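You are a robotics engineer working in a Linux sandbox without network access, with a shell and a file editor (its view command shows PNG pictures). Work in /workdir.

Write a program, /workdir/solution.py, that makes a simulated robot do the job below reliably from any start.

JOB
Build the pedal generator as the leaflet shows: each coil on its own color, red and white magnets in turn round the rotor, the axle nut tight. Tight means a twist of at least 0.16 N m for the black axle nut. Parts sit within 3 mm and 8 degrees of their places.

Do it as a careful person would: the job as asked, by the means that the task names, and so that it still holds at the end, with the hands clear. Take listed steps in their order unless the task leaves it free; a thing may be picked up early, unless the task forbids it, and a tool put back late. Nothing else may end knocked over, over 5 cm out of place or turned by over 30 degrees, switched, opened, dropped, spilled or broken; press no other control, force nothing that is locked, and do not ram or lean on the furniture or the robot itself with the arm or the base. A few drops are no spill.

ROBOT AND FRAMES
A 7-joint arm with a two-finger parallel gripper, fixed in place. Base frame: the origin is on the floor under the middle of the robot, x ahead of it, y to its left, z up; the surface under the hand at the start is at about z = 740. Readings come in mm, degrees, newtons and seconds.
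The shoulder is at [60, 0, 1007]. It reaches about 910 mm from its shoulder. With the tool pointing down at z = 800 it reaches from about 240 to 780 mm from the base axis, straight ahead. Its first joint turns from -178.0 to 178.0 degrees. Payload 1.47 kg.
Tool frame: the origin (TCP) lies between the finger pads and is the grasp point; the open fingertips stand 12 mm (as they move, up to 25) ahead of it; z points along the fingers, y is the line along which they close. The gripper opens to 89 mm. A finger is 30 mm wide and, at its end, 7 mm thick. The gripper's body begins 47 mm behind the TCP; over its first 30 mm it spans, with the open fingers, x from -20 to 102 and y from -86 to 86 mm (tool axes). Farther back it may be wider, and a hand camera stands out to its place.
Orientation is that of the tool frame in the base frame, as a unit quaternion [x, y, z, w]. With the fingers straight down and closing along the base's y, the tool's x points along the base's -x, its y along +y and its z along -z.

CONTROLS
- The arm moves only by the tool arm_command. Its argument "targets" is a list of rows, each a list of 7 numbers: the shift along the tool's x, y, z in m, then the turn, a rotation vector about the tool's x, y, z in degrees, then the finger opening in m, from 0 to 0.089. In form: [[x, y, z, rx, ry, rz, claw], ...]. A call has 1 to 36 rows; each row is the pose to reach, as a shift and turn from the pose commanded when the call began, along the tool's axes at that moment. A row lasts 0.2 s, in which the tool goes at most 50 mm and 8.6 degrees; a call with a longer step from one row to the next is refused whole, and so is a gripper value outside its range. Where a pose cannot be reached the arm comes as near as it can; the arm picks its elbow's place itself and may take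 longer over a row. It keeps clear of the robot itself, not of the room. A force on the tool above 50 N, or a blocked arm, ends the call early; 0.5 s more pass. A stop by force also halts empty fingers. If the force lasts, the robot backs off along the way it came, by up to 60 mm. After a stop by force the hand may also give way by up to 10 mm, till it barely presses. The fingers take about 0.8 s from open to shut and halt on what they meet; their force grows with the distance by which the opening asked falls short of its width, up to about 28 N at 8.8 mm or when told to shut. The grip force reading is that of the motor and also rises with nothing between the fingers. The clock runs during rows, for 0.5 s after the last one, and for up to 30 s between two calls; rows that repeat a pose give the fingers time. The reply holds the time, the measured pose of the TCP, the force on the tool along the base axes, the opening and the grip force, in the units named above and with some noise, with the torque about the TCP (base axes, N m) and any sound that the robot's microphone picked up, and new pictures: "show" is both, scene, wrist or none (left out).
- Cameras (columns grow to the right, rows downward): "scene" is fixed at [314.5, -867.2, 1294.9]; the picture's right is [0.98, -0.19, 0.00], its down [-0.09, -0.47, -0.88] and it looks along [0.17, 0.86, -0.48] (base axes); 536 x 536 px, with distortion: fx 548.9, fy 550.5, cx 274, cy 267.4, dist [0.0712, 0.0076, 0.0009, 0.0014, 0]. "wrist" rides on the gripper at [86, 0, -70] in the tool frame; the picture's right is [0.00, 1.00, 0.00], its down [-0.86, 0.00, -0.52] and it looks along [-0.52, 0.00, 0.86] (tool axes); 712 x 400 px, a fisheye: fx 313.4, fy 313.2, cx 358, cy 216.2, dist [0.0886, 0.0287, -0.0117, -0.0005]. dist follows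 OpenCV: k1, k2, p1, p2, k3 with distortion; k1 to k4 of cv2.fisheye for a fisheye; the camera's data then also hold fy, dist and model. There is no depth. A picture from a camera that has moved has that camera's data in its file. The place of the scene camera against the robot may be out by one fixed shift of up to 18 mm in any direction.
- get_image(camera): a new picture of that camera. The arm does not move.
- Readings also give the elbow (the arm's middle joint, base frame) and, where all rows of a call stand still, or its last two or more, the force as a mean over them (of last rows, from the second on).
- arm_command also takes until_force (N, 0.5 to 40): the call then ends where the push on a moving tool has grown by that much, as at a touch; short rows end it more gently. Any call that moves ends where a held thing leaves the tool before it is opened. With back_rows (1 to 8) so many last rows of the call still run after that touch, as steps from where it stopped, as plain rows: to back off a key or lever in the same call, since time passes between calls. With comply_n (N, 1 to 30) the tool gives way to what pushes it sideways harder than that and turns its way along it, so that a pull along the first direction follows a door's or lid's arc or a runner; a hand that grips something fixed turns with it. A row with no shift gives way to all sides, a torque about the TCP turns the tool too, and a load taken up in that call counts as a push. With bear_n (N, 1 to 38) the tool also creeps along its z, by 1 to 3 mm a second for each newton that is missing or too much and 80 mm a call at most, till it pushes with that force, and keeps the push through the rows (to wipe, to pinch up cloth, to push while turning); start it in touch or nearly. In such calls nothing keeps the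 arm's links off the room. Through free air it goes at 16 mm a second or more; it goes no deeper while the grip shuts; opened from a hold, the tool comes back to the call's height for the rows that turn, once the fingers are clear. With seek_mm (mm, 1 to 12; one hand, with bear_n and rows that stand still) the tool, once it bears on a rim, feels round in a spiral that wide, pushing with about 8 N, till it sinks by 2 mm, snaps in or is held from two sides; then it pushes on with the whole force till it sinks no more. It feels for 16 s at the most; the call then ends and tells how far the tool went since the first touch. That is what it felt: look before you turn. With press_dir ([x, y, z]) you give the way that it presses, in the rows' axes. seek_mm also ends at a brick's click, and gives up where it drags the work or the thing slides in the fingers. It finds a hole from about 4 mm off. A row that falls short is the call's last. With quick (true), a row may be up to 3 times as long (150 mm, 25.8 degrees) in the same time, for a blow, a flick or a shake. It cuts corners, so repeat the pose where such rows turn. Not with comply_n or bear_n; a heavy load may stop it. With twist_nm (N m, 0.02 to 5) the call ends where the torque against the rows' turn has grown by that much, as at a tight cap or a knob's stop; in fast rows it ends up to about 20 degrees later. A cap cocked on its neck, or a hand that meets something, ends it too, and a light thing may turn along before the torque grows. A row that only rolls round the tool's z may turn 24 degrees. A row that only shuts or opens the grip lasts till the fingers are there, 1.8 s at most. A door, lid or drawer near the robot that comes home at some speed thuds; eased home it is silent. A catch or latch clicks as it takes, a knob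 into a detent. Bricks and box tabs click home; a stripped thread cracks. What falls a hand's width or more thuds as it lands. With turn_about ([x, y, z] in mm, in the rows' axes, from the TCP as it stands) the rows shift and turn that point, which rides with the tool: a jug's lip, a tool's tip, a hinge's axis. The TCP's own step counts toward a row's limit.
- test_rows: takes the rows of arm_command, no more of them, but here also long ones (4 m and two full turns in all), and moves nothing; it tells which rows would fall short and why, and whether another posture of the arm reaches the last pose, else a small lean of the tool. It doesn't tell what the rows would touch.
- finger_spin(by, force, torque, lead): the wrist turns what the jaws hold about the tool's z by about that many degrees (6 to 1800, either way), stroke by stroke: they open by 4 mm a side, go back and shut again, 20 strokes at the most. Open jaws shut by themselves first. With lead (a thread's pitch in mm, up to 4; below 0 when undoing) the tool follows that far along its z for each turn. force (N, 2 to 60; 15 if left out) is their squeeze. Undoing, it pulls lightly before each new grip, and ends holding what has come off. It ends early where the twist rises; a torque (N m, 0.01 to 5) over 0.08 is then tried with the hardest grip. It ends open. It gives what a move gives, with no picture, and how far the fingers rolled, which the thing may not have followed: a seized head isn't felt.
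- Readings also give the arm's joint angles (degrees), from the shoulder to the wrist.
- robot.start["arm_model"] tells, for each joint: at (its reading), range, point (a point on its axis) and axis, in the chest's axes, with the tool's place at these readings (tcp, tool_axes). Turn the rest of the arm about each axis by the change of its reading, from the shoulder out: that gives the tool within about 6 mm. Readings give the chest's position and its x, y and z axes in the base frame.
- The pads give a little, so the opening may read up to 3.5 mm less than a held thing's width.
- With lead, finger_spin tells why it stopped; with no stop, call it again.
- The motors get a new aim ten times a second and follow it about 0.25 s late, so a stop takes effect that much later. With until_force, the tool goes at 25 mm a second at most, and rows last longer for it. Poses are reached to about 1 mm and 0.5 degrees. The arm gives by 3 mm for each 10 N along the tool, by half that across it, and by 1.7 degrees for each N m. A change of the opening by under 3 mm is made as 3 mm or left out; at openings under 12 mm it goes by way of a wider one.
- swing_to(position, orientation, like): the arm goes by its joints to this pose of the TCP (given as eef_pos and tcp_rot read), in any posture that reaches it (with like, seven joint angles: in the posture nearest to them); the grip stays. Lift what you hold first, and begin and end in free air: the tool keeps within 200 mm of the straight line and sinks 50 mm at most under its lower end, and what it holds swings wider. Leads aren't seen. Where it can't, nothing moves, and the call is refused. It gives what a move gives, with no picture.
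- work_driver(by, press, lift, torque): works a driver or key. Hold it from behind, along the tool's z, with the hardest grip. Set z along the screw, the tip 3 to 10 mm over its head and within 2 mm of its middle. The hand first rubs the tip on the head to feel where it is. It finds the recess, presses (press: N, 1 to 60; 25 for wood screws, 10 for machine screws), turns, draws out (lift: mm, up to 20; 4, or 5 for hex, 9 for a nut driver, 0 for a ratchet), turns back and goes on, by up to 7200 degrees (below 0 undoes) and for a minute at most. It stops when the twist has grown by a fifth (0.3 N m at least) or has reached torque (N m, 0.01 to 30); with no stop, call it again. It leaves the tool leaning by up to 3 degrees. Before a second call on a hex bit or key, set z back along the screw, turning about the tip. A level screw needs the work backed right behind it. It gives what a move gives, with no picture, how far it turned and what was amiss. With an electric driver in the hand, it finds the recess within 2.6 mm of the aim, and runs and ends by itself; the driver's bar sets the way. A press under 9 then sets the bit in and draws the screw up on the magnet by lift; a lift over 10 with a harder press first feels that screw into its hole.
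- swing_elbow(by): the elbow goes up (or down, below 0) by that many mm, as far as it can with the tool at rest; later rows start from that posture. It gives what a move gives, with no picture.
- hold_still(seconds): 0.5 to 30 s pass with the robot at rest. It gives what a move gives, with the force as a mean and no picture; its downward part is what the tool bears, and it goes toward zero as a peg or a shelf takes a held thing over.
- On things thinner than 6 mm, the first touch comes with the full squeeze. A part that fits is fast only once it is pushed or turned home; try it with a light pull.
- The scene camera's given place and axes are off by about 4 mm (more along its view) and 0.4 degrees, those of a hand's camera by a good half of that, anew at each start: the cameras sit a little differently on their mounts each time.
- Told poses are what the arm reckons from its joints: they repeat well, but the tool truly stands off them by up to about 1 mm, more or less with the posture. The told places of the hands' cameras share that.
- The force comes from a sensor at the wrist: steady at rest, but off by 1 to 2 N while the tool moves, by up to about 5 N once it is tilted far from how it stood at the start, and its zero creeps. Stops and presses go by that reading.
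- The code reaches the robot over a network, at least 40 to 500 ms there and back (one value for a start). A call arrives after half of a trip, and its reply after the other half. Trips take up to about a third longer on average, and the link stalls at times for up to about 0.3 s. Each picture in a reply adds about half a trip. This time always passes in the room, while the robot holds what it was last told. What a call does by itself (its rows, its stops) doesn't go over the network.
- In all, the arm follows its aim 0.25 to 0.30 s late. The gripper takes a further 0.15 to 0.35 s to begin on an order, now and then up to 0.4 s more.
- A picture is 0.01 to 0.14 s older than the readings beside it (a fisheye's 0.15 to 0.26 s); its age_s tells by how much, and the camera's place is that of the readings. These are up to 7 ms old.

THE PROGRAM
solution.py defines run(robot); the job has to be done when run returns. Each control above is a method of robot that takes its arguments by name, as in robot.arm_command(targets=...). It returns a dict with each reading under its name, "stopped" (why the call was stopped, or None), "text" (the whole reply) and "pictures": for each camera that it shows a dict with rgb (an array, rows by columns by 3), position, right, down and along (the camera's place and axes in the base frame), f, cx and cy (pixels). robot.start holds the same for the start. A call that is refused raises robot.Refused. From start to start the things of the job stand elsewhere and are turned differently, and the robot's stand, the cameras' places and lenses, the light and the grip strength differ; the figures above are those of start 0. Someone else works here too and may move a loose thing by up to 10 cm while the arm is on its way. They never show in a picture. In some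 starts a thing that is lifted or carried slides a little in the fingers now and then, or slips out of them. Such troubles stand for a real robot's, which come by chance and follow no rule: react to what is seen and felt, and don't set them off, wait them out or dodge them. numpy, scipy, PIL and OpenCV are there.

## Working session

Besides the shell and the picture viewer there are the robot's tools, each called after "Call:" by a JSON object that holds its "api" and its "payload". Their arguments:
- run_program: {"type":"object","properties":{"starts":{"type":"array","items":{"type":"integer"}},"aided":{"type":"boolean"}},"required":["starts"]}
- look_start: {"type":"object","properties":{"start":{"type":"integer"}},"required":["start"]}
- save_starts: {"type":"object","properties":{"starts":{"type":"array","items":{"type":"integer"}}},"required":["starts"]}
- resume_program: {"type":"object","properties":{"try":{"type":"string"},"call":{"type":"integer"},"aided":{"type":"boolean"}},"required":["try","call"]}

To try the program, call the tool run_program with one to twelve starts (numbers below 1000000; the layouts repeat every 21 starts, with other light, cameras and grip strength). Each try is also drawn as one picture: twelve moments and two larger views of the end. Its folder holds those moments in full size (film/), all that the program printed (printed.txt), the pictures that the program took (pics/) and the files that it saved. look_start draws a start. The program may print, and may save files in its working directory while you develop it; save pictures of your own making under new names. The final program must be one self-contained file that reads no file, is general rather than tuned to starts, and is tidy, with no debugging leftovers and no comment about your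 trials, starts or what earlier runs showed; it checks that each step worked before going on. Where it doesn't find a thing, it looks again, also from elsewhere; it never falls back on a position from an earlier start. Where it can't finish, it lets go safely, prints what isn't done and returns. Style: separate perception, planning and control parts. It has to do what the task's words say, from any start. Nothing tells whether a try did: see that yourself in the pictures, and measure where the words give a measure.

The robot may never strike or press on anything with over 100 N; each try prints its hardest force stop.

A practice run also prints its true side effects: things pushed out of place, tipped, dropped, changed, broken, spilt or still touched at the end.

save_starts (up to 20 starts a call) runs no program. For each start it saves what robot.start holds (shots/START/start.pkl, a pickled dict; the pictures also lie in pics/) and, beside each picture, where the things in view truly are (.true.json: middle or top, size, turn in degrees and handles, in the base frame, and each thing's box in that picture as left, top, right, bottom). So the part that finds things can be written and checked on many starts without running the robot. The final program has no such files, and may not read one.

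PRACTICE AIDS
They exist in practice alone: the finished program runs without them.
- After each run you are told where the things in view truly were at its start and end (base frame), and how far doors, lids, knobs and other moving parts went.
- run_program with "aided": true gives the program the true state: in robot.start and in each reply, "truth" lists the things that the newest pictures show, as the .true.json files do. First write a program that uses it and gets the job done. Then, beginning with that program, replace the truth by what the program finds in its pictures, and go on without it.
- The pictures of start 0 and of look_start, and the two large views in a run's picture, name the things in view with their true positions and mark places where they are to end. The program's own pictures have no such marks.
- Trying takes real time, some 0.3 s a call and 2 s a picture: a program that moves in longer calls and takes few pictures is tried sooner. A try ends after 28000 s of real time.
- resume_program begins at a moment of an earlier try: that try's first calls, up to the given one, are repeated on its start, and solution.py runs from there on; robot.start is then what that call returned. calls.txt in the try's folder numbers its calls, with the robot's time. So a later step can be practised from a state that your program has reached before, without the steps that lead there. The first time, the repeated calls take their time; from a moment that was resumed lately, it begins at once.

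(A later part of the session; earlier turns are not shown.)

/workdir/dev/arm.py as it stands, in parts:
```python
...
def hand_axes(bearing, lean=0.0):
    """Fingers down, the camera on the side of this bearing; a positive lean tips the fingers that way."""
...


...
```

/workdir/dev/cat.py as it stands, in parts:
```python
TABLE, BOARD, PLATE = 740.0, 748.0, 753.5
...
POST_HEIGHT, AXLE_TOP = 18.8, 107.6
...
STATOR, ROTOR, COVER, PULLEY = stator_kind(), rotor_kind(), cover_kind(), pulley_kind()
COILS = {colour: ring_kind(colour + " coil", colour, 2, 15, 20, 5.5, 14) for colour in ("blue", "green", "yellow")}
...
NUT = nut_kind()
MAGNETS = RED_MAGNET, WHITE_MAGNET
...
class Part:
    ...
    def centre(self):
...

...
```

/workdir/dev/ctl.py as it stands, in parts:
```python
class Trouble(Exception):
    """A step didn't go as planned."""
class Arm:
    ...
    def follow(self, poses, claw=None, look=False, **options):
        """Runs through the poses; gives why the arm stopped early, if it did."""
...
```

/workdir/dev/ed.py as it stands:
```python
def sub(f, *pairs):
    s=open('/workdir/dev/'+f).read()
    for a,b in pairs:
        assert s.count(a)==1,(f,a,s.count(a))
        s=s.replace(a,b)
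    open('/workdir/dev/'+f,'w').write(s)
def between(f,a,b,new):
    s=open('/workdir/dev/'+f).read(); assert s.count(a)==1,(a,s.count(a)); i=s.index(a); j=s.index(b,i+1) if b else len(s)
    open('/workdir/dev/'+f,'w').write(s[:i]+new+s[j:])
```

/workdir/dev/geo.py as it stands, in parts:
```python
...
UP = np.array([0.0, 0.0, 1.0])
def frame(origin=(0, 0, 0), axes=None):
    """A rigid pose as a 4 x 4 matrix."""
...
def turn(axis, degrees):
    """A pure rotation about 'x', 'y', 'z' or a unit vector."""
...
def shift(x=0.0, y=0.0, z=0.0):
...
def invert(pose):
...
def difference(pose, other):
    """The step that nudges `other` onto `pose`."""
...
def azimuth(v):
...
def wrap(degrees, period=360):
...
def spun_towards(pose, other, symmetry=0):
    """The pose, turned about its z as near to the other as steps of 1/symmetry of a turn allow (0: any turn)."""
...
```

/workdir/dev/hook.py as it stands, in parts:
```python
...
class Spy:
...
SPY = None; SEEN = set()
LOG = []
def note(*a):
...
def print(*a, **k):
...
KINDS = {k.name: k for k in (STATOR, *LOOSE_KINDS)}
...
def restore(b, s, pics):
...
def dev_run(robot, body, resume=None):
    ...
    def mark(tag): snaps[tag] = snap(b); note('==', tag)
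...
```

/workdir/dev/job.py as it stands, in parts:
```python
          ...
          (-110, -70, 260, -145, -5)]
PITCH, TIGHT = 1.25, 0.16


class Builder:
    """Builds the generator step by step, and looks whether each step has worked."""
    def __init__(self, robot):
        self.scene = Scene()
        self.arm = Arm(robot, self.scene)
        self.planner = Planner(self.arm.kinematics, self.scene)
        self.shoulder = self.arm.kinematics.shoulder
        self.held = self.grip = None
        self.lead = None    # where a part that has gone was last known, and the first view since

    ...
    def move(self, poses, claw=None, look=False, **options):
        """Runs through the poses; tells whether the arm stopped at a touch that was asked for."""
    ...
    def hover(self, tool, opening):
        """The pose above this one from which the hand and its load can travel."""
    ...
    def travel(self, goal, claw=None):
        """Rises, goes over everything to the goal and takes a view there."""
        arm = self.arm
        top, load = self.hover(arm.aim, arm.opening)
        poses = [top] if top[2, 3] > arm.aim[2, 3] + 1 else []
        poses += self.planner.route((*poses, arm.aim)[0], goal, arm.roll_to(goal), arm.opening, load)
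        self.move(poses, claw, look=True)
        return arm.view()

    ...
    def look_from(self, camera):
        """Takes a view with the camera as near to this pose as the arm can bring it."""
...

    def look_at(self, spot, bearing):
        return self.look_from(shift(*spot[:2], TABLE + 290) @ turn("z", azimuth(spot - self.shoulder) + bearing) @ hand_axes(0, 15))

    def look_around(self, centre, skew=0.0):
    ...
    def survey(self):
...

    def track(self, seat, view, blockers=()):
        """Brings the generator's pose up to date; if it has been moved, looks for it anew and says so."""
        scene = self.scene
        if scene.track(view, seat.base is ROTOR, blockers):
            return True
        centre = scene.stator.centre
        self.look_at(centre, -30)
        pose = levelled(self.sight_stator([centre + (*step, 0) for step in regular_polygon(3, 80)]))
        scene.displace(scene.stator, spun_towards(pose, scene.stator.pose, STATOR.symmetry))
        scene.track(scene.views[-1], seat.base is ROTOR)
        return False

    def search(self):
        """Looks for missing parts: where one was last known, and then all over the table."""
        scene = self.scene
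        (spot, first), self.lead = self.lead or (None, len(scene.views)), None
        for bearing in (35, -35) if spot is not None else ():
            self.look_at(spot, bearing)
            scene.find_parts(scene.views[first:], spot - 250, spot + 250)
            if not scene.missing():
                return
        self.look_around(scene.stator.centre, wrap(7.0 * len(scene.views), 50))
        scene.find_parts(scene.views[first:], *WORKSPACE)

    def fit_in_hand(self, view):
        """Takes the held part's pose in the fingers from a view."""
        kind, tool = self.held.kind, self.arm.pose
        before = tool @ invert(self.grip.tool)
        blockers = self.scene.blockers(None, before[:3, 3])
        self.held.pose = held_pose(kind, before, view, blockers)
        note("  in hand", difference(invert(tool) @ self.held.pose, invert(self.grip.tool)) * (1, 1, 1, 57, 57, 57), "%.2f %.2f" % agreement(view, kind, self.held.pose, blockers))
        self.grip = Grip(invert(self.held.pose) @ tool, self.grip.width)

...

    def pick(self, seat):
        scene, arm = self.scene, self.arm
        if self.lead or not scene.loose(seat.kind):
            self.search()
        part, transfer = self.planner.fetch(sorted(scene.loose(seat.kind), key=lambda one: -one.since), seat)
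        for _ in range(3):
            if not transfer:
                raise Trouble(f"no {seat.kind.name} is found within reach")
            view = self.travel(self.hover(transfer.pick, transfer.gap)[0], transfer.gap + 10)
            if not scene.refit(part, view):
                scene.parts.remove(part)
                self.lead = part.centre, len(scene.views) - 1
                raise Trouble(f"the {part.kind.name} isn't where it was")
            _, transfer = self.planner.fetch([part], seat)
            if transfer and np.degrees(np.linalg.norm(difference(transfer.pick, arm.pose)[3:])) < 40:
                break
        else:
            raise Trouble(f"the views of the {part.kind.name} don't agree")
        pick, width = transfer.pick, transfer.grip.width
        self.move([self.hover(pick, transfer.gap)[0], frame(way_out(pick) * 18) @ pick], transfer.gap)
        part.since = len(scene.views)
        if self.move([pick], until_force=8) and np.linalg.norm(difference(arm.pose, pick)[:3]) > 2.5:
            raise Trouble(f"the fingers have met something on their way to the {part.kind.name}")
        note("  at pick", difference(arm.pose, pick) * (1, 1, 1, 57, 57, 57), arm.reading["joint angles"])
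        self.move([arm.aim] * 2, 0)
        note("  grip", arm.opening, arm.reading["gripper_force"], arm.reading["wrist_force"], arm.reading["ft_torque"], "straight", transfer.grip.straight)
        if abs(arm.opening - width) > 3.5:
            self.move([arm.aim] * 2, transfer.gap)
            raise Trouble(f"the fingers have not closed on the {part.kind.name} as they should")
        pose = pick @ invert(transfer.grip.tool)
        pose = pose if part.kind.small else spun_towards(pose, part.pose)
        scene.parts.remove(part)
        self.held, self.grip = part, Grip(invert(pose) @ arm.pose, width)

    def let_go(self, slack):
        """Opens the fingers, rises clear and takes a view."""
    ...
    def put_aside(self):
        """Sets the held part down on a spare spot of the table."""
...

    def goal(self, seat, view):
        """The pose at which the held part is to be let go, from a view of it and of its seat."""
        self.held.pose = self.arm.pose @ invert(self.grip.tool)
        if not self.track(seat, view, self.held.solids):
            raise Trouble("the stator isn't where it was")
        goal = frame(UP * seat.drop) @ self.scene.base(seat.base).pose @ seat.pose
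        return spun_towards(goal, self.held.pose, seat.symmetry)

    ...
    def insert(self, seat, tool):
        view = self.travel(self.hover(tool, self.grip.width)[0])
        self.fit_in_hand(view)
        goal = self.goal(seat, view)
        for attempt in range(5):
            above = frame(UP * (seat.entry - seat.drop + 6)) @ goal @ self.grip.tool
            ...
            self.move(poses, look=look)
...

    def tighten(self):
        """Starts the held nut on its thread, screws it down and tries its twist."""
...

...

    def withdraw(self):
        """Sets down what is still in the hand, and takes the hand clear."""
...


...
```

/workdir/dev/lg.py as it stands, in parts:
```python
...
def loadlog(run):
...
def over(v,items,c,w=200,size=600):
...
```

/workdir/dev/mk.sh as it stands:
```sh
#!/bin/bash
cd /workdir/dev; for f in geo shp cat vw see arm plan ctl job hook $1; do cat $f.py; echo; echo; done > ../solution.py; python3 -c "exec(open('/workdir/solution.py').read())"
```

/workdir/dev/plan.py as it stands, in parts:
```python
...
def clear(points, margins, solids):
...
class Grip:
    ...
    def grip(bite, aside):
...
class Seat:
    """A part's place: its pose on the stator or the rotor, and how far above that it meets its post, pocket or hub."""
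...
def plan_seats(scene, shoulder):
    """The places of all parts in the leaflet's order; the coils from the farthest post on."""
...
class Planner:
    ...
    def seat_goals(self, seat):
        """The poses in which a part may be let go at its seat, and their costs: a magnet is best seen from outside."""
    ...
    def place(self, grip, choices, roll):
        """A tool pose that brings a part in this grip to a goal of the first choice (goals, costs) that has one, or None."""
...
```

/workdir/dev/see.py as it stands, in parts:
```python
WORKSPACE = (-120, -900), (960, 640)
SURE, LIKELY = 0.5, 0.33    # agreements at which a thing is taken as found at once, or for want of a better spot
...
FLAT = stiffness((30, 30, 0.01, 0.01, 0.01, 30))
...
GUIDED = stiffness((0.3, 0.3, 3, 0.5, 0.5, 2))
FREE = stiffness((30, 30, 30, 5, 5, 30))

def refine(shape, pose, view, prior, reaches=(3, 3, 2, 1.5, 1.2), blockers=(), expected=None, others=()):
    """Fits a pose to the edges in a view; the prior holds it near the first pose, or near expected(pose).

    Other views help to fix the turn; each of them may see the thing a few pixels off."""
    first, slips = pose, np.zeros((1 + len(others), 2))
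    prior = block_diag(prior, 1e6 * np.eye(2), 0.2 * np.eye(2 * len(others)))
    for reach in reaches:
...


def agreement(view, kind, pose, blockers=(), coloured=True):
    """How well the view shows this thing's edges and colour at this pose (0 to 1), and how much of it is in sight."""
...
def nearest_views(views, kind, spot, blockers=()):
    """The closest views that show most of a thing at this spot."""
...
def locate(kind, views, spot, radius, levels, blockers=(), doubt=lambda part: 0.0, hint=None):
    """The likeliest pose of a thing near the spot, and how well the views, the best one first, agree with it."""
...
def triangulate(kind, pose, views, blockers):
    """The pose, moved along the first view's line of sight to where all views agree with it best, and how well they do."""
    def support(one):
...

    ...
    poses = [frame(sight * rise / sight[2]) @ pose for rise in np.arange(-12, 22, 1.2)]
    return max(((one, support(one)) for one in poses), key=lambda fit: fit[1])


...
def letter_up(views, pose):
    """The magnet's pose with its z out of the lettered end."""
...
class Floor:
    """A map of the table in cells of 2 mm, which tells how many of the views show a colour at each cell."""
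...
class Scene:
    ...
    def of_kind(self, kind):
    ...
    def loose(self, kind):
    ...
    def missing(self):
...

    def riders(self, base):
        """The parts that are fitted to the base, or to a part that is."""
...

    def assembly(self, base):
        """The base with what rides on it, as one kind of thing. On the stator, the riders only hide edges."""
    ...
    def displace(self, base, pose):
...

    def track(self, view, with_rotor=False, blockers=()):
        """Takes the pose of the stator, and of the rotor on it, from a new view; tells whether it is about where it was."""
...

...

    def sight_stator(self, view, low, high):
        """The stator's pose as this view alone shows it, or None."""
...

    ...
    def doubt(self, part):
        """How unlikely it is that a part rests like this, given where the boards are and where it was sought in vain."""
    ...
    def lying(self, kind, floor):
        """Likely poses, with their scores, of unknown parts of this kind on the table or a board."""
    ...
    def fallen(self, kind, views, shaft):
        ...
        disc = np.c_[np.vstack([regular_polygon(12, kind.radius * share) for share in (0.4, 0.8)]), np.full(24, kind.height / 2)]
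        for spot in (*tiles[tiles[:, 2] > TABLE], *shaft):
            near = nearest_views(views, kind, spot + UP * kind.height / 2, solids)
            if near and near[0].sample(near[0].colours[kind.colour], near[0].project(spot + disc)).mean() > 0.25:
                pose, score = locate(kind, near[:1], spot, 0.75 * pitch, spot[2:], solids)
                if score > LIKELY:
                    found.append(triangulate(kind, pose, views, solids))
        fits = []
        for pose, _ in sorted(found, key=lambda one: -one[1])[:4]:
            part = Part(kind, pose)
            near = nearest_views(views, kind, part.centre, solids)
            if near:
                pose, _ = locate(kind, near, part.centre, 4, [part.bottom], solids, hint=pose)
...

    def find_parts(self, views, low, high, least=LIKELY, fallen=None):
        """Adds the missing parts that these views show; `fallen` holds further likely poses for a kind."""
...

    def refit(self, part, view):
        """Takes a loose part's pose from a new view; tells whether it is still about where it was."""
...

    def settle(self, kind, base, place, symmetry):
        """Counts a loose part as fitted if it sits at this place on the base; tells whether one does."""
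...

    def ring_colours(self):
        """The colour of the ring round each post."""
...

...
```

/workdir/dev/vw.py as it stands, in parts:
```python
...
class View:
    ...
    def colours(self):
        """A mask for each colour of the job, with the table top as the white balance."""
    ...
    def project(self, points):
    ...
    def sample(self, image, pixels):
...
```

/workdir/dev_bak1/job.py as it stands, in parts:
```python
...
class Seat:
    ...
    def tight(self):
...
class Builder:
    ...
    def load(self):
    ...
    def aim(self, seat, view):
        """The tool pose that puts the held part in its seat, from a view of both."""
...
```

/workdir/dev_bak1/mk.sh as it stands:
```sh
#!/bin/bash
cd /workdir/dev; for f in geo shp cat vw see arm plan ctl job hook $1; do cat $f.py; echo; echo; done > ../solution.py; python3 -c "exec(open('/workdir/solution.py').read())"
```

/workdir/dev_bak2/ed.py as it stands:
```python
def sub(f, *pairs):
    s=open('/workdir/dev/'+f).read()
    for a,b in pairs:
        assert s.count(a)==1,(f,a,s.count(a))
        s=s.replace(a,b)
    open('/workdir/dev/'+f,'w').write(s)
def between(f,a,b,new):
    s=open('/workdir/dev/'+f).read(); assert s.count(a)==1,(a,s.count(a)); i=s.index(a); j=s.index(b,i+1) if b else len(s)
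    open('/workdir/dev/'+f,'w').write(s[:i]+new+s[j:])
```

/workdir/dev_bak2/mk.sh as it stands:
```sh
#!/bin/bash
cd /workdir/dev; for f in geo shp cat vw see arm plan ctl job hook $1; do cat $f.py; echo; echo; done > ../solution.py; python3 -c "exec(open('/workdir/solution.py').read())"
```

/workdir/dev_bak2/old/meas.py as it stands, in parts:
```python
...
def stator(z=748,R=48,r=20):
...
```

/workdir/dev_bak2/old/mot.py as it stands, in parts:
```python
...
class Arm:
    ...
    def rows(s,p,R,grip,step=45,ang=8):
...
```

```bash
cd /workdir/dev; python3 - <<'E'
from ed import *
between('see.py','    def settle(self','    def ring_colours(self','')
between('see.py','    def find_parts(self','    def refit(self','''    def adopt(self, kind, fits, views, least):
        """Adds the parts of this kind that are missing, at the best of these poses."""
        for pose, score in sorted(fits, key=lambda fit: -fit[1]):
            if score > least and kind in self.missing():
                part = Part(kind, letter_up(views, pose) if kind in MAGNETS else pose, self.views.index(views[0]))
                rivals = [other for other in self.parts if other.base is None or other.kind is kind]
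                if all(np.linalg.norm(part.centre - other.centre) > 13 for other in rivals):
                    self.parts.append(part)
                    note("  found", kind.name, part.centre, "tilt %.0f score %.2f" % (part.tilt, score))

    def find_parts(self, views, low, high, least=LIKELY, elsewhere=None):
        """Adds the missing parts that these views show on the table, unless a pose from elsewhere (by kind) is likelier."""
        floor = Floor(views, low, high, BOARD + 8)
        for kind in self.missing():
            self.adopt(kind, self.lying(kind, floor) + (elsewhere or {}).get(kind, []), views, least)

''')
between('see.py','    def track(self','    def sight_stator(self','''    def track(self, view, with_rotor=False, blockers=(), thorough=False):
        """Takes the pose of the stator, and of the rotor on it, from a new view; tells whether it is about where it was."""
        for base in [self.stator] + self.of_kind(ROTOR) * with_rotor:
            kind, fits = self.assembly(base), []
            for spin in [0] if base is self.stator else sorted(range(-90, 90, 5), key=abs):
                pose = refine(kind.shape, base.pose @ turn("z", spin), view, FLAT, (6, 4, 3, 2, 1.5, 1.2), blockers)
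                score, in_sight = agreement(view, kind, pose, blockers)
                fits.append((score - abs(spin) / 1500, pose))
                if spin == 0 and not thorough and (score > 0.4 or len(self.riders(base)) > 8):
                    break
            score, pose = max(fits, key=lambda fit: fit[0])
            note("  " + kind.name, difference(pose, base.pose)[[0, 1, 5]] * (1, 1, 57), "%.2f %.2f" % (score, in_sight), len(fits))
            if score > LIKELY:
                self.displace(base, pose)
            elif base is self.stator and in_sight > 0.1:
                return False
        return True

    def seated(self, kind, base, place, views):
        """Tells whether the views show a part of this kind at this place, and if so counts it as fitted to the base."""
        blockers, fits = self.blockers(None, place[:3, 3]), []
        for view in views:
            pose = refine(kind.shape, place, view, GUIDED, blockers=blockers)
            score, in_sight = agreement(view, kind, pose, blockers)
            note("  seated", difference(pose, place) * (1, 1, 1, 57, 57, 57), "%.2f %.2f" % (score, in_sight))
            fits.append((score * (np.linalg.norm(difference(pose, place)[:3]) < 3), in_sight, azimuth(pose[:, 0])))
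        scores, shares, spins = np.array(fits).T
        if scores @ shares <= LIKELY * shares.sum():
            return False
        self.parts.append(Part(kind, frame(place[:3, 3]) @ turn("z", spins[scores.argmax()]), base=base))
        return True

''')
sub('job.py',
("""        self.lead = None    # where""","""        self.tight = False
        self.lead = None    # where"""),
("""        poses = [top] if top[2, 3] > arm.aim[2, 3] + 1 else []
""","""        poses = [top] if top[2, 3] > arm.aim[2, 3] + 1 else []
        if poses and claw:
            self.move([poses.pop()])
"""),
("""    def look_at(self, spot, bearing):
        return self.look_from(shift(*spot[:2], TABLE + 290) @ turn("z", azimuth(spot - self.shoulder) + bearing) @ hand_axes(0, 15))
""","""    def look_at(self, spot, bearing, close=False):
        stance = shift(80, 0, 235) @ hand_axes(0) if close else shift(0, 0, 290) @ hand_axes(0, 15)
        return self.look_from(shift(*spot[:2], TABLE) @ turn("z", azimuth(spot - self.shoulder) + bearing) @ stance)
"""),
("""    def track(self, seat, view, blockers=()):""","""    def track(self, seat, view, blockers=(), thorough=False):"""),
("if scene.track(view, seat.base is ROTOR, blockers):","if scene.track(view, seat.base is ROTOR, blockers, thorough):"),
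("""        scene.track(scene.views[-1], seat.base is ROTOR)
""","""        scene.track(scene.views[-1], seat.base is ROTOR, thorough=True)
"""),
("""        if self.lead or not scene.loose(seat.kind):
            self.search()
""",""),
("""                scene.parts.remove(part)
                self.lead = part.centre, len(scene.views) - 1
                raise Trouble(f"the {part.kind.name} isn't where it was")
""","""                raise self.miss(part, f"the {part.kind.name} isn't where it was")
"""),
("""raise Trouble(f"the fingers have met something on""","""raise self.miss(part, f"the fingers have met something on"""),
("""raise Trouble(f"the fingers have not closed on""","""raise self.miss(part, f"the fingers have not closed on"""),
("""    def pick(self, seat):""",'''    def miss(self, part, why):
        """Gives up what is known of a loose part, so that it is sought anew."""
        self.scene.parts.remove(part)
        self.scene.misses.append(part)
        self.lead = part.centre, len(self.scene.views)
        return Trouble(why)

    def pick(self, seat):'''),
("    def goal(self, seat, view):","    def goal(self, seat, view, thorough=False):"),
("if not self.track(seat, view, self.held.solids):","if not self.track(seat, view, self.held.solids, thorough):"),
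("""                goal = self.goal(seat, view)
            if self.lower""","""                goal = self.goal(seat, view, thorough=attempt > 0)
            if self.lower"""),
)
between('job.py','    def search(self','    def fit_in_hand(self','''    def search(self, seat):
        """Looks for a missing part where it was last known, and then all over the table; tells if it sits in its seat."""
        scene, kind, base, fallen = self.scene, seat.kind, self.scene.base(seat.base), {}
        (spot, first), self.lead = self.lead or (scene.stator.centre, len(scene.views)), None
        on_generator = np.linalg.norm((spot - scene.stator.centre)[:2]) < 150
        spot, side = scene.stator.centre if on_generator else spot, -np.sign(self.arm.wrist_roll) or 1
        views = [self.look_at(spot, side * bearing, close=True) for bearing in (110, 0, -110)]
        if on_generator:
            scene.track(views[1], seat.base is ROTOR, thorough=True)
            if (kind is not NUT or self.tight) and scene.seated(kind, base, base.pose @ seat.pose, views):
                return True
        scene.find_parts(scene.views[first:], spot - 250, spot + 250, SURE)
        if on_generator and kind in scene.missing():
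            shaft = (base.pose @ seat.pose)[:3, 3] + np.outer(np.arange(0, seat.entry + 8, 12), UP)
            fallen[kind] = scene.fallen(kind, views, shaft)
            scene.adopt(kind, fallen[kind], views, SURE)
        if kind in scene.missing():
            self.look_around(scene.stator.centre, wrap(7.0 * len(scene.views), 50))
            scene.find_parts(scene.views[first:], *WORKSPACE, LIKELY, fallen)
        return False

''')
between('job.py','    def tighten(self','    def withdraw(self','''    def start_nut(self):
        """Turns the held nut onto its thread with a light push."""
        nut = self.arm.aim @ invert(self.grip.tool)
        rolls = np.arange(0, min(200, 165 - self.arm.wrist_roll), 8)
        self.move([nut @ turn("z", -roll) @ self.grip.tool for roll in (0, *rolls[1:])], bear_n=5)

    def tighten(self):
        """Screws the nut down and tries its twist; then the hand rises and takes a view."""
        arm, part, self.held = self.arm, self.held, None
        self.move([arm.aim] * 2, self.grip.width + 10)
        centred = shift(*self.scene.stator.centre[:2], arm.pose[2, 3]) @ hand_axes(azimuth(arm.pose[:, 0]))
        note("  centre", difference(centred, arm.pose)[:3], arm.pose[2, 3])
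        self.move([centred])
        for _ in range(8):
            if arm.spin(PITCH, 1.4 * TIGHT):
                self.move([arm.aim] * 2, 0)
                self.tight = self.move([arm.aim @ turn("z", roll) for roll in np.arange(0.4, 4, 0.4)], twist_nm=1.2 * TIGHT)
                note("  twist", self.tight, arm.reading["ft_torque"], arm.opening)
                self.move([arm.aim] * 2, self.grip.width + 14)
            if self.tight or arm.pose[2, 3] < centred[2, 3] - 11:
                break
        self.move([self.hover(arm.aim, arm.opening)[0]], look=True)
        return part, arm.view()

    def confirm(self, seat, part, view):
        """Checks that the part sits in its seat, and that the nut is tight."""
        base, self.lead = self.scene.base(seat.base), (part.centre, len(self.scene.views))
        if seat.kind is NUT and not self.tight:
            raise Trouble("the nut doesn't come tight")
        in_view = self.track(seat, view, part.solids)
        if not in_view or not self.scene.seated(seat.kind, base, spun_towards(base.pose @ seat.pose, part.pose, seat.symmetry), [view]):
            raise Trouble(f"the {seat.kind.name} isn't seen in its place")
        self.lead = None

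    def fit(self, seat):
        """Fetches a part and puts it into this seat."""
        troubles = 0
        for attempt in range(16):
            self.planner.variety = np.clip(attempt - 2, 0, 2)
            try:
                if not self.held:
                    if (self.lead or not self.scene.loose(seat.kind)) and self.search(seat):
                        return
                    self.pick(seat)
                    if seat.kind is NUT and self.scene.on_axle(self.held):
                        return self.confirm(seat, *self.tighten())
                roll = -100 if seat.kind is NUT else self.arm.wrist_roll
                tool = self.planner.place(self.grip, [self.planner.seat_goals(seat)], roll) if self.grip.straight else None
                if tool is None:
                    self.put_aside()
                    continue
                self.insert(seat, tool)
                if seat.kind is not NUT:
                    return self.confirm(seat, *self.let_go(4))
                self.start_nut()
                return self.confirm(seat, *self.tighten())
            except Trouble as trouble:
                print(f"Trying again: {trouble}.")
                troubles += 1
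                if troubles > LIMIT: break
        raise Trouble(f"the {seat.kind.name} could not be fitted")

''')
sub('job.py',("PITCH, TIGHT = 1.25, 0.16\n","PITCH, TIGHT = 1.25, 0.16\nLIMIT = 5\n"))
sub('see.py',("    def riders(self, base):",'''    def on_axle(self, part):
        return np.linalg.norm((part.centre - self.stator.centre)[:2]) < 3 and part.tilt < 8 and part.bottom < TABLE + AXLE_TOP

    def riders(self, base):'''))
E
cat > t7.py <<'E'
# negative scores of seated(): hover views in which the seat is still empty
from lg import *
for run in ('022','024'):
    L=pickle.load(open(glob.glob(f'/workdir/runs/{run}*/log.pkl')[0],'rb')); b=Builder(type('R',(),dict(start=L['start'])))
    for k in range(1,17):
        if str(k) not in L['snaps']: break
        s=L['snaps'][str(k)]; restore(b,s,L['pics']); sc=b.scene
        n,bn,pose,entry,drop=L['extra'][k]; base=sc.base(KINDS[bn]); LOG.clear()
        v=sc.views[-1]; r=sc.seated(KINDS[n],base,base.pose@pose,[v]); print(run,k,n,r,LOG[-1][4:])
E
python3 t7.py
```

```text
022 1 blue coil False   seated [-0.   -0.   -0.16  0.   -0.02 -0.  ] 0.12 0.84
022 2 yellow coil False   seated [-0.03  0.01  0.7   0.   -0.04  0.  ] 0.14 0.60
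022 3 yellow coil False   seated [-0.01 -0.   -0.04  0.   -0.01 -0.  ] 0.14 0.10
022 4 blue coil False   seated [ 0.01 -0.01  0.09  0.02 -0.    0.  ] 0.11 0.82
022 5 green coil False   seated [ 0.02 -0.01 -0.42  0.03  0.01  0.  ] 0.08 0.59
022 6 sleeve False   seated [ 0.    0.01 -0.23 -0.01  0.    0.  ] 0.05 0.41
022 7 rotor False   seated [-0.03  0.03 -0.19  0.1  -0.03 -0.7 ] 0.08 0.87
022 8 red magnet False   seated [ 0.06  0.1   0.93 -0.08  0.04 -0.19] 0.24 0.74
022 9 white magnet False   seated [-0.    0.02  0.85 -0.02 -0.01  0.09] 0.11 0.61
022 10 red magnet False   seated [-0.01  0.04  0.12 -0.02 -0.01  0.04] 0.07 0.61
022 11 white magnet False   seated [-0.02  0.01 -0.31 -0.01 -0.01  0.15] 0.08 0.61
022 12 red magnet False   seated [-0.03 -0.   -0.29 -0.   -0.01 -0.  ] 0.08 0.61
022 13 white magnet False   seated [ 0.11 -0.2  -4.64  0.16  0.09  0.03] 0.11 0.65
022 14 red magnet False   seated [ 0.01 -0.04  0.12  0.02  0.01 -0.07] 0.06 0.61
022 15 white magnet False   seated [ 0.05 -0.03 -0.03  0.01  0.02  0.15] 0.11 0.61
022 16 cover False   seated [-0.01  0.03  0.75 -0.04 -0.    0.  ] 0.14 0.34
024 1 blue coil False   seated [-0.01  0.    0.34 -0.   -0.02 -0.  ] 0.12 0.84
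024 2 yellow coil False   seated [ 0.02  0.05 -3.08 -0.06  0.04 -0.01] 0.10 0.61
024 3 yellow coil False   seated [ 0.05 -0.01 -0.68  0.    0.05 -0.  ] 0.00 0.00
024 4 blue coil False   seated [ 0.03  0.03 -1.47 -0.03  0.05 -0.  ] 0.17 0.64
024 5 green coil False   seated [-0.    0.02  1.37 -0.   -0.01  0.01] 0.09 0.95
024 6 sleeve False   seated [ 0.    0.   -0.04 -0.    0.   -0.  ] 0.09 0.42
024 7 rotor False   seated [-0.01 -0.06  0.34  0.01  0.01 -0.04] 0.09 0.86
024 8 red magnet False   seated [ 0.   -0.03 -1.01  0.02  0.   -0.09] 0.18 0.65
024 9 white magnet False   seated [-0.06  0.11 -3.64 -0.09 -0.05  0.  ] 0.05 0.62
024 10 red magnet False   seated [-0.02 -0.   -0.31 -0.   -0.01  0.11] 0.09 0.61
024 11 white magnet False   seated [ 0.06 -0.1  -1.81  0.08  0.04 -0.38] 0.05 0.70
024 12 red magnet False   seated [ 0.14  0.06 -6.11 -0.03  0.11  0.06] 0.16 0.60
024 13 white magnet False   seated [ 0.2   0.12 -4.44 -0.1   0.16 -0.01] 0.14 0.65
024 14 red magnet False   seated [ 0.06  0.23 -4.4  -0.18  0.05  0.  ] 0.15 0.65
```

```bash
cd /workdir/dev; cat > r10.py <<'E'
LIMIT = 2
DROPS = {1: (0, 0), 2: (10, 10), 3: (22, -18), 6: (12, 0), 7: (0, 0), 8: (0, 0), 9: (0, 0), 10: (4, 5), 11: (-14, 6), 12: (0, 12), 16: (0, 0), 17: (0, 0), 18: (0, 16), 19: (0, 0)}
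NOW = [None]
_insert = Builder.insert
def _insert2(b, seat, tool):
    off = DROPS.pop(NOW[0], None)
    if off is None: return _insert(b, seat, tool)
    b.travel(shift(*off) @ b.hover(tool, b.grip.width)[0])
    b.arm.follow([b.arm.aim] * 3, b.grip.width + 8)
    b.held, b.lead = None, (b.arm.pose[:3, 3], len(b.scene.views))
    SNAP('drop%d' % NOW[0])
    raise Trouble('dropped')
Builder.insert = _insert2
_search = Builder.search
def _search2(b, seat):
    t0 = time.process_time(); r = _search(b, seat); sc = b.scene
    T = {(t['name'], tuple(t['centre'])): t for k in list(SPY.truths)[-3:] for t in SPY.truths[k]}
    known = [p for p in sc.parts if p.base]
    note('  search', r, '%.0f s' % (time.process_time() - t0), [(p.centre.round(1), round(p.tilt)) for p in sc.loose(seat.kind) if np.linalg.norm(p.centre - sc.stator.centre) < 150],
         [(t['name'], t['centre'], t['tilt']) for t in T.values() if np.linalg.norm(np.array(t['centre']) - sc.stator.centre) < 130 and 'stator' not in t['name'] and all(np.linalg.norm(p.centre - t['centre']) > 3 for p in known)])
    return r
Builder.search = _search2
def run(robot):
    def body(b, mark):
        global SNAP
        SNAP = mark
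        b.survey(); seats = plan_seats(b.scene, b.shoulder); b.extra = [(s.kind.name, s.base.name, s.pose, s.entry, s.drop) for s in seats]
        for k, seat in enumerate(seats):
            if k in (4, 5, 13, 14, 15): continue
            mark('%d' % k); note(seat.kind.name); NOW[0] = k
            try: b.fit(seat)
            except Trouble as t:
                print('GAVE UP', t); b.withdraw(); b.lead = None
                if k in (6, 7) or k > 15: break
        mark('20')
    dev_run(robot, body)
E
./mk.sh r10; cat > t8.py <<'E'
# smoke test of fallen(): a seated part taken as unknown
from lg import *
L=pickle.load(open(glob.glob('/workdir/runs/024*/log.pkl')[0],'rb')); b=Builder(type('R',(),dict(start=L['start'])))
for k,j in ((3,0),(12,8),(12,9)):
    restore(b,L['snaps'][str(k)],L['pics']); sc=b.scene
    fitted=[p for p in sc.parts if p.base]; p=fitted[j]; sc.parts.remove(p)
    views=[v for v in sc.views[-9:] if np.linalg.norm((v.eye-sc.stator.centre)[:2])<150][-3:]
    LOG.clear(); t=time.time(); sc.fallen(p.kind,views,[]); print(p.kind.name,p.centre,len(views),time.time()-t); print('\n'.join(LOG))
E
python3 t8.py
```

```text
green coil [571.23 -85.71 763.5 ] 3 3.0860226154327393
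0 0   fallen? [572.48 -85.97 763.5 ] tilt 0 score 0.38
0 0   fallen? [572.37 -86.09 763.47] tilt 0 score 0.40
0 0   fallen? [567.02 -89.88 770.33] tilt 59 score 0.29
0 0   fallen? [490.92 -58.15 767.96] tilt 14 score 0.31
red magnet [541.78 -18.79 786.7 ] 3 2.5918092727661133
0 0   fallen? [542.17 -20.54 789.5 ] tilt 0 score 0.34
0 0   fallen? [544.26 -22.54 798.92] tilt 16 score 0.28
white magnet [507.11 -24.89 786.7 ] 3 19.595516204833984
0 0   fallen? [497.47 -84.29 809.64] tilt 51 score 0.43
0 0   fallen? [490.08 -90.41 794.9 ] tilt 0 score 0.30
0 0   fallen? [490.07 -90.41 794.9 ] tilt 0 score 0.30
```

Call:
{"api": "run_program", "payload": {"starts": [31], "aided": true}}

```text
start 31: the program ran to its end; ended at 126 s after 47 calls; force stops 0; side effects: none; picture: runs/026_start31/film.png
truly, at the start (base frame, mm): stator plate middle [542.0, -73.0, 794.0], turned -88.0 degrees; yellow coil middle [555.0, 185.0, 758.0], turned -90.0 degrees; green coil middle [656.0, 142.0, 758.0], turned 2.0 degrees; blue coil middle [630.0, 273.0, 758.0], turned 43.0 degrees; yellow coil middle [371.0, 129.0, 750.0], turned -163.0 degrees; green coil middle [426.0, 140.0, 750.0], turned -7.0 degrees; blue coil middle [501.0, 260.0, 758.0], turned -90.0 degrees; brass axle sleeve middle [452.0, 50.0, 751.0], turned -86.0 degrees; magnet rotor middle [741.0, 273.0, 772.0], turned -96.0 degrees; north magnet middle [566.0, -225.0, 756.0], turned -143.0 degrees; south magnet middle [627.0, -212.0, 756.0], turned -158.0 degrees; north magnet middle [706.0, -268.0, 756.0], turned 169.0 degrees; south magnet middle [493.0, -204.0, 753.0], turned -47.0 degrees; north magnet middle [508.0, -357.0, 756.0], turned 80.0 degrees; south magnet middle [364.0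, -237.0, 748.0], turned -22.0 degrees; north magnet middle [351.0, -358.0, 748.0], turned -126.0 degrees
truly, at the end (base frame, mm): stator plate middle [542.0, -73.0, 794.0], turned -88.0 degrees; yellow coil middle [555.0, 185.0, 758.0], turned -90.0 degrees; green coil middle [583.0, -95.0, 763.0], turned -58.0 degrees; blue coil middle [630.0, 273.0, 758.0], turned 43.0 degrees; yellow coil middle [371.0, 129.0, 750.0], turned -163.0 degrees; green coil middle [426.0, 140.0, 750.0], turned -7.0 degrees; blue coil middle [582.0, -53.0, 777.0], turned -121.0 degrees; brass axle sleeve middle [452.0, 50.0, 751.0], turned -86.0 degrees; magnet rotor middle [741.0, 273.0, 772.0], turned -96.0 degrees; north magnet middle [566.0, -225.0, 756.0], turned -143.0 degrees; south magnet middle [627.0, -212.0, 756.0], turned -158.0 degrees; north magnet middle [706.0, -268.0, 756.0], turned 169.0 degrees; south magnet middle [493.0, -204.0, 753.0], turned -47.0 degrees; north magnet middle [508.0, -357.0, 756.0], turned 80.0 degrees; south magnet middle [364.0, -237.0, 748.0], turned -22.0 degrees; north magnet middle [351.0, -358.0, 748.0], turned -126.0 degrees
14 50 !! Trying again: the fingers have not closed on the green coil as they should.
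35 94 !! Trying again: dropped.
47 126 !! CRASH
Traceback (most recent call last):
  File "solution.py", line 1753, in fit
    if (self.lead or not self.scene.loose(seat.kind)) and self.search(seat):
                                                          ~~~~~~~~~~~^^^^^^
  File "solution.py", line 1882, in _search2
    note('  search', r, '%.0f s' % (time.process_time() - t0), [(p.centre.round(1), round(p.tilt)) for p in sc.loose(seat.kind) if np.linalg.norm(p.centre - sc.stator.centre) < 150],
    ~~~~^^^^^^^^^^^^^^^^^^^^^^^^^^^^^^^^^^^^^^^^^^^^^^^^^^^^^^^^^^^^^^^^^^^^^^^^^^^^^^^^^^^^^^^^^^^^^^^^^^^^^^^^^^^^^^^^^^^^^^^^^^^^^^^^^^^^^^^^^^^^^^^^^^^^^^^^^^^^^^^^^^^^^^^^^^^^^^
  File "solution.py", line 1817, in note
    line = ' '.join(map(str, ['%d %.0f' % (getattr(SPY, 'n', 0), getattr(SPY, 't', 0)), *[np.round(x, 2) if isinstance(x, (np.ndarray, list)) and np.asarray(x).dtype.kind == 'f' else x for x in a]]))
                                                                                                                                                  ~~~~~~~~~~^^^
ValueError: setting an array element with a sequence. The requested array has an inhomogeneous shape after 2 dimensions. The detected shape was (1, 3) + inhomogeneous part.
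```

```bash
cd /workdir; sed -n '21,200p' runs/026_start31/notes.txt | cut -c1-150 | head -70; cd dev; python3 - <<'E'
from lg import *
b,L=loadlog('026'); print({k:(s['n'],s['nviews']) for k,s in L['snaps'].items()}); n=L['snaps']['drop1']['nviews']
ims=[v.rgb for v in b.scene.views[n:n+3]]; ims.append(ims[0]*0)
cv2.imwrite('/tmp/a.png',np.vstack([np.hstack(ims[:2]),np.hstack(ims[2:])])[...,::-1])
E
```

```text
9 22 == 0
9 22 green coil
10 44 refit green coil [ 0.09  0.42 -0.  ] tilt 0>0 score 0.69 1.00
12 47   at pick [ 0.07 -0.35  0.23 -0.22 -0.14  0.15] [-25.9  56.   53.8  88.7 -49.8  61.5  29.6]
13 49   grip 0.0 21.5 [ 0.  -0.4  0.3] [0.05 0.01 0.01] straight True
14 50 !! Trying again: the fingers have not closed on the green coil as they should.
18 59   found green coil [651.98 209.02 758.  ] tilt 0 score 0.69
18 59   search False 1 s [] []
19 62 refit green coil [-0.68 -1.5  -0.  ] tilt 0>0 score 0.68 1.00
21 66   at pick [-0.1   0.79 -0.27 -0.13  0.1   0.19] [-17.8  58.8  54.   83.6 -50.6  63.9  29.1]
22 68   grip 29.6 27.1 [-0.1 -0.2  0. ] [ 0.   -0.01  0.01] straight True
23 71     slide -0.1 tilt -2.7 gain -0.05
23 71   in hand [-0.36  0.15  0.09  0.03  0.49  0.01] 0.41 1.00
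23 71     truth-before [ 0.4  -0.37 -0.  ] truth-fit [ 0.84 -0.52 -0.09] green coil 0 0
23 71   stator [ 0.44 -1.04  0.  ] 0.78 0.73 1
26 75   down False [-0.49  0.79 -0.58 -0.03  0.2   0.11] [-5.8  0.4  5.7] [-0.01 -0.03  0.01]
28 79   move None [-0.41 -0.85 -2.53  0.05 -0.13 -0.09] [-61.6  30.2  59.  107.9 -29.6  59.9  52.6]
28 79   stator [-0.53 -1.   -0.08] 0.76 0.79 1
28 79   seated [ 0.09  0.16 -1.04 -0.14  0.01 -0.02] 0.58 0.66
28 79 == 1
28 79 blue coil
30 84 refit blue coil [ 0.56 -0.64 -0.  ] tilt 0>0 score 0.71 1.00
32 88   at pick [ 0.44  0.06 -0.07  0.24 -0.09 -0.01] [-29.1  50.9  66.9 114.7 -58.1  57.  -15.9]
33 89   grip 29.6 27.7 [0.2 0.  0. ] [-0.02 -0.01  0.01] straight True
35 94 == drop1
35 94 !! Trying again: dropped.
38 101   stator [0.45 0.92 0.18] 0.71 1.00 1
38 101   seated [-0.04 -0.08  0.92  0.07 -0.05  0.01] 0.16 1.00
38 101   seated [-0.02 -0.03 -0.57  0.02 -0.02  0.  ] 0.20 0.66
38 101   seated [ 0.   -0.02 -0.8   0.01 -0.    0.  ] 0.14 0.46
38 101   fallen? [577.41 -57.15 766.16] tilt 18 score 0.32
38 101   fallen? [577.76 -57.33 767.83] tilt 18 score 0.32
38 101   fallen? [577.73 -57.28 766.2 ] tilt 17 score 0.32
38 101   fallen? [578.31 -56.93 765.95] tilt 18 score 0.28
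47 126 !! CRASH
Traceback (most recent call last):
  File "solution.py", line 1858, in dev_run
    try: body(b, mark)
         ~~~~^^^^^^^^^
  File "solution.py", line 1894, in body
    try: b.fit(seat)
         ~~~~~^^^^^^
  File "solution.py", line 1753, in fit
    if (self.lead or not self.scene.loose(seat.kind)) and self.search(seat):
                                                          ~~~~~~~~~~~^^^^^^
  File "solution.py", line 1882, in _search2
    note('  search', r, '%.0f s' % (time.process_time() - t0), [(p.centre.round(1), round(p.tilt)) for p in sc.loose(seat.kind) if np.linalg.norm(p.ce
    ~~~~^^^^^^^^^^^^^^^^^^^^^^^^^^^^^^^^^^^^^^^^^^^^^^^^^^^^^^^^^^^^^^^^^^^^^^^^^^^^^^^^^^^^^^^^^^^^^^^^^^^^^^^^^^^^^^^^^^^^^^^^^^^^^^^^^^^^^^^^^^^^^^
  File "solution.py", line 1817, in note
    line = ' '.join(map(str, ['%d %.0f' % (getattr(SPY, 'n', 0), getattr(SPY, 't', 0)), *[np.round(x, 2) if isinstance(x, (np.ndarray, list)) and np.a
                                                                                                                                                  ~~~~
ValueError: setting an array element with a sequence. The requested array has an inhomogeneous shape after 2 dimensions. The detected shape was (1, 3)

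{'0': (9, 10), '1': (28, 17), 'drop1': (35, 19)}
```

View /tmp/a.png

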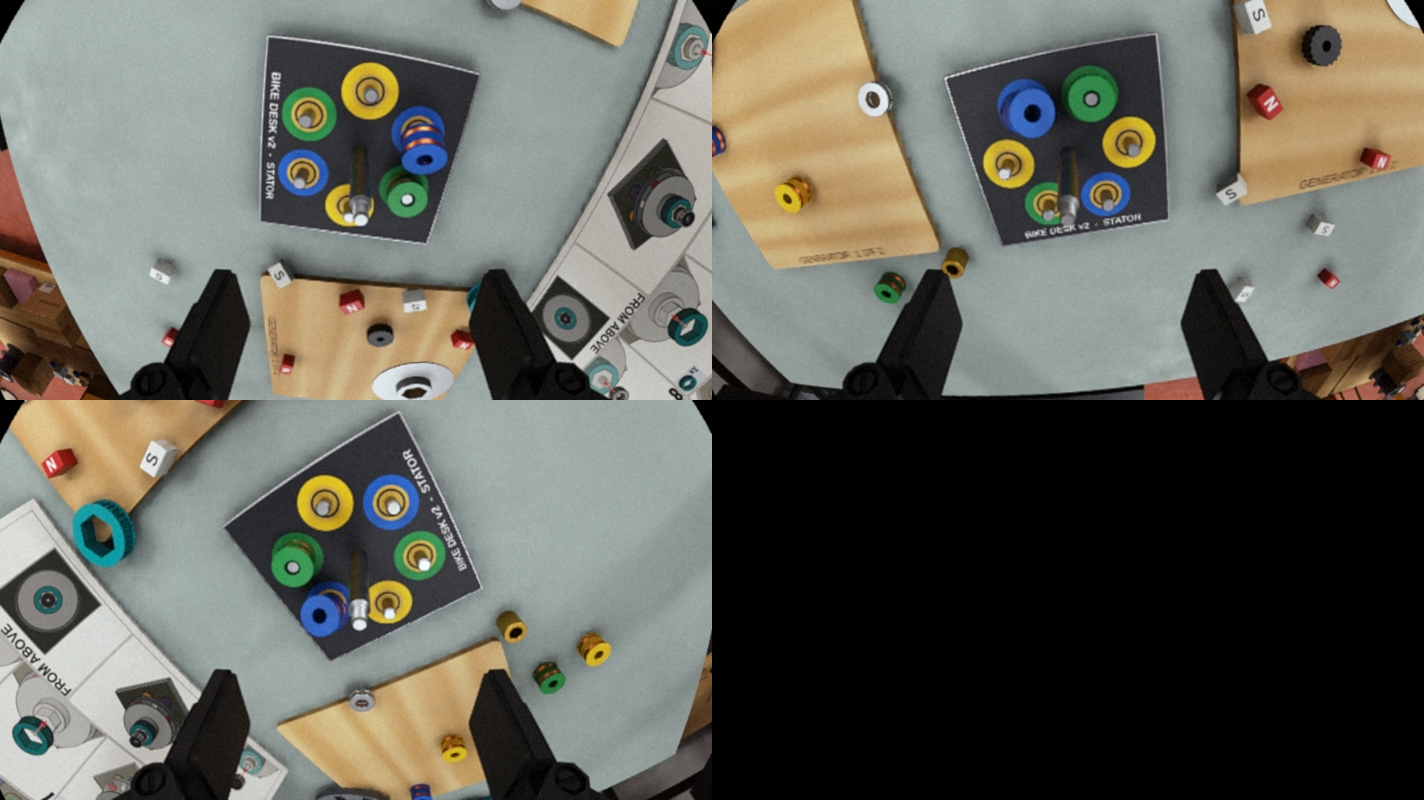

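```bash
cd /workdir/dev; python3 - <<'E'
from lg import *
b,L=loadlog('026'); n=L['snaps']['drop1']['nviews']; sc=b.scene; views=sc.views[n:n+3]; sc.track(views[1])
print([t for t in L['truths'][38] if 'blue' in t['name']])
kind=COILS['blue']; solids=[s for p in (sc.stator,*sc.riders(sc.stator)) for s in p.solids]
spot=np.array([582,-53,765.5]); near=nearest_views(views,kind,spot+UP*10,solids); print([views.index(v) for v in near])
ims=[]
for v in views:
    pose,score=locate(kind,[v],spot,10.5,spot[2:],solids); p=Part(kind,pose); print(p.centre,p.tilt,score)
    p2,s2=triangulate(kind,pose,[v]+[w for w in views if w is not v],solids); print('  ',Part(kind,p2).centre,s2)
    true=shift(582,-53,767); true=refine(kind.shape,true,v,FLAT,blockers=solids); print('  true',true[:3,3],agreement(v,kind,true,solids))
    ims.append(over(v,[(kind,pose),(kind,true)],v.project(spot+UP*10),100,450))
cv2.imwrite('/tmp/a.png',np.hstack(ims)[...,::-1])
E
```

```text
[{'name': 'blue coil', 'centre': [630.0, 273.0, 758.0], 'size': [30.0, 30.0, 20.0], 'yaw': 43.0, 'tilt': 0, 'foot_top_z': [748.0, 768.0]}, {'name': 'blue coil', 'centre': [582.0, -53.0, 777.0], 'size': [30.0, 30.0, 20.0], 'yaw': -121.0, 'tilt': 29, 'foot_top_z': [758.0, 795.0]}]
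[1, 0, 2]
[580.12 -50.7  781.59] 29.362568445987925 0.44486538934888525
   [581.83 -52.43 775.59] 0.44525915807478084
  true [580.56 -52.21 767.  ] (np.float64(0.27556576952015066), 1.0)
[581.72 -58.05 775.5 ] 0.00011471426747741771 0.4664653120818125
   [582.18 -58.38 777.9 ] 0.32246433169134053
  true [582.65 -52.96 767.  ] (np.float64(0.2102888656989752), 1.0)
[578.13 -55.16 781.67] 28.61138349696309 0.4979392491786995
   [579.98 -52.95 776.87] 0.40847899713944025
  true [581.26 -56.07 767.  ] (np.float64(0.29968162465923304), 1.0)
```

View /tmp/a.png

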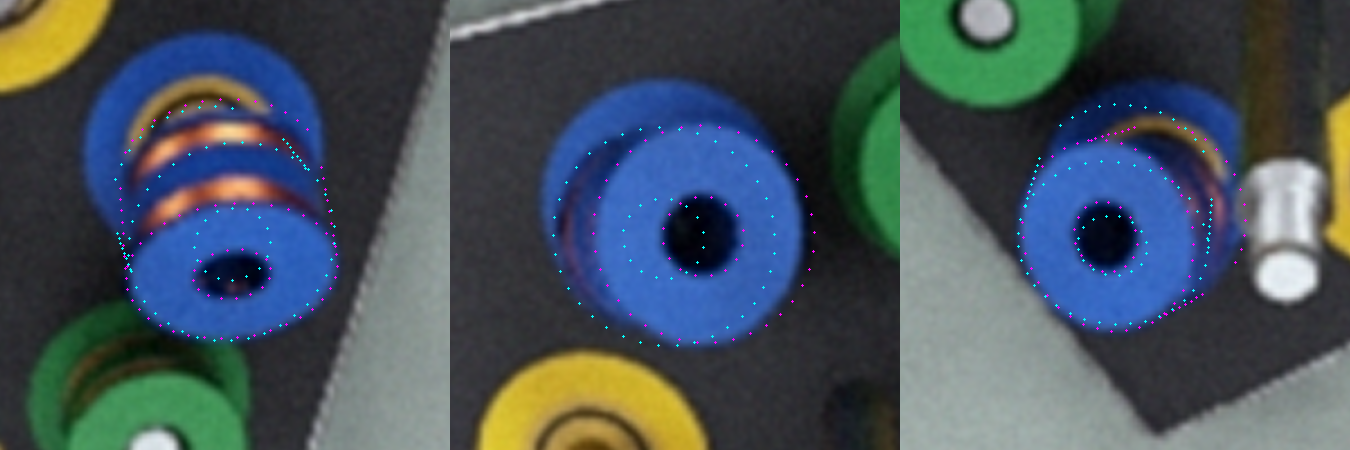

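```bash
cd /workdir/dev; python3 - <<'E'
from ed import *
sub('see.py',("blockers=(), expected=None, others=()):","blockers=(), expected=None, others=(), slack=2.2):"),
("each of them may see the thing a few pixels off.","each of them may see the thing about `slack` pixels off."),
("0.2 * np.eye(2 * len(others))","np.eye(2 * len(others)) / slack ** 2"),
("""    return max(((one, support(one)) for one in poses), key=lambda fit: fit[1])
""","""    pose = refine(kind.shape, max(poses, key=support), views[0], FREE, blockers=blockers, others=views[1:], slack=0.25)
    return pose, support(pose)
"""))
between('see.py',"        for spot in (*tiles[tiles[:, 2] > TABLE], *shaft):","    def adopt(self","""        for spot in (*tiles[tiles[:, 2] > TABLE], *shaft):
            for view in nearest_views(views, kind, spot + UP * kind.height / 2, solids):
                if view.sample(view.colours[kind.colour], view.project(spot + disc)).mean() > 0.25:
                    pose, score = locate(kind, [view], spot, 0.75 * pitch, spot[2:], solids)
                    if score > LIKELY:
                        pose, score = triangulate(kind, pose, sorted(views, key=lambda one: one is not view), solids)
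                        found.append((pose, score - self.doubt(Part(kind, pose))))
        [note("  fallen?", Part(kind, pose).centre, "tilt %.0f score %.2f" % (Part(kind, pose).tilt, score)) for pose, score in sorted(found, key=lambda one: -one[1])[:6]]
        return found

""")
sub('hook.py',("isinstance(x, (np.ndarray, list)) and np.asarray(x).dtype.kind == 'f'","isinstance(x, np.ndarray) or (isinstance(x, list) and x and isinstance(x[0], float))"))
E
cat > t9.py <<'E'
# t9.py run tag... : fallen() on the three views after a drop
from lg import *
run=sys.argv[1]; L=pickle.load(open(glob.glob(f'/workdir/runs/{run}*/log.pkl')[0],'rb')); b=Builder(type('R',(),dict(start=L['start']))); rows=[]
for tag in sys.argv[2:]:
    s=L['snaps']['drop'+tag]; n=s['nviews']; restore(b,dict(s,nviews=n+3),L['pics']); sc=b.scene; views=sc.views[n:]
    name,bn,pose,entry,drop=L['extra'][int(tag.rstrip('abc'))]; kind=KINDS[name]; base=sc.base(KINDS[bn]); LOG.clear(); t=time.time()
    sc.track(views[1],base.kind is ROTOR,thorough=True)
    f=sc.fallen(kind,views,(base.pose@pose)[:3,3]+np.outer(np.arange(0,entry+8,12),UP)); print(tag,name,'%.0f s'%(time.time()-t)); print('\n'.join(LOG))
    best=[(kind,p) for p,_ in sorted(f,key=lambda x:-x[1])[:1]]
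    rows.append(np.hstack([over(v,best,v.project(sc.stator.centre*(1,1,0)+(0,0,785)),260,450) for v in views]))
cv2.imwrite('/tmp/a.png',np.vstack(rows)[...,::-1])
E
python3 t9.py 026 1
```

```text
1 blue coil 13 s
0 0   stator [0.45 0.92 0.18] 0.71 1.00 1
0 0   fallen? [581.52 -53.   776.13] tilt 26 score 0.55
0 0   fallen? [581.5  -52.96 776.08] tilt 26 score 0.55
0 0   fallen? [581.42 -53.08 776.16] tilt 26 score 0.54
0 0   fallen? [581.39 -52.93 776.23] tilt 27 score 0.54
0 0   fallen? [581.42 -53.07 776.15] tilt 26 score 0.54
0 0   fallen? [581.31 -53.04 776.28] tilt 27 score 0.54
```

```bash
cd /workdir/dev; python3 - <<'E'
s=open('r10.py').read()
s=s[:s.index('def run(robot):')]+'''RESUME = ('/workdir/runs/026_start31/log.pkl', 'drop1')
def run(robot):
    def body(b, mark):
        global SNAP
        SNAP = mark
        seats = [Seat(KINDS[n], KINDS[bn], *rest) for n, bn, *rest in b.extra]
        first = int(RESUME[1].replace('drop', ''))
        if 'drop' in RESUME[1]:
            DROPS.pop(first, 0); b.lead = b.arm.pose[:3, 3], len(b.scene.views)
        for k, seat in enumerate(seats):
            if k in (4, 5, 13, 14, 15) or k < first: continue
            mark('%d' % k); note(seat.kind.name); NOW[0] = k
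            try: b.fit(seat)
            except Trouble as t:
                print('GAVE UP', t); b.withdraw(); b.lead = None
                if k in (6, 7) or k > 15: break
        mark('20')
    dev_run(robot, body, RESUME)
'''
open('r11.py','w').write(s)
E
./mk.sh r11
```

```text
(no output)
```

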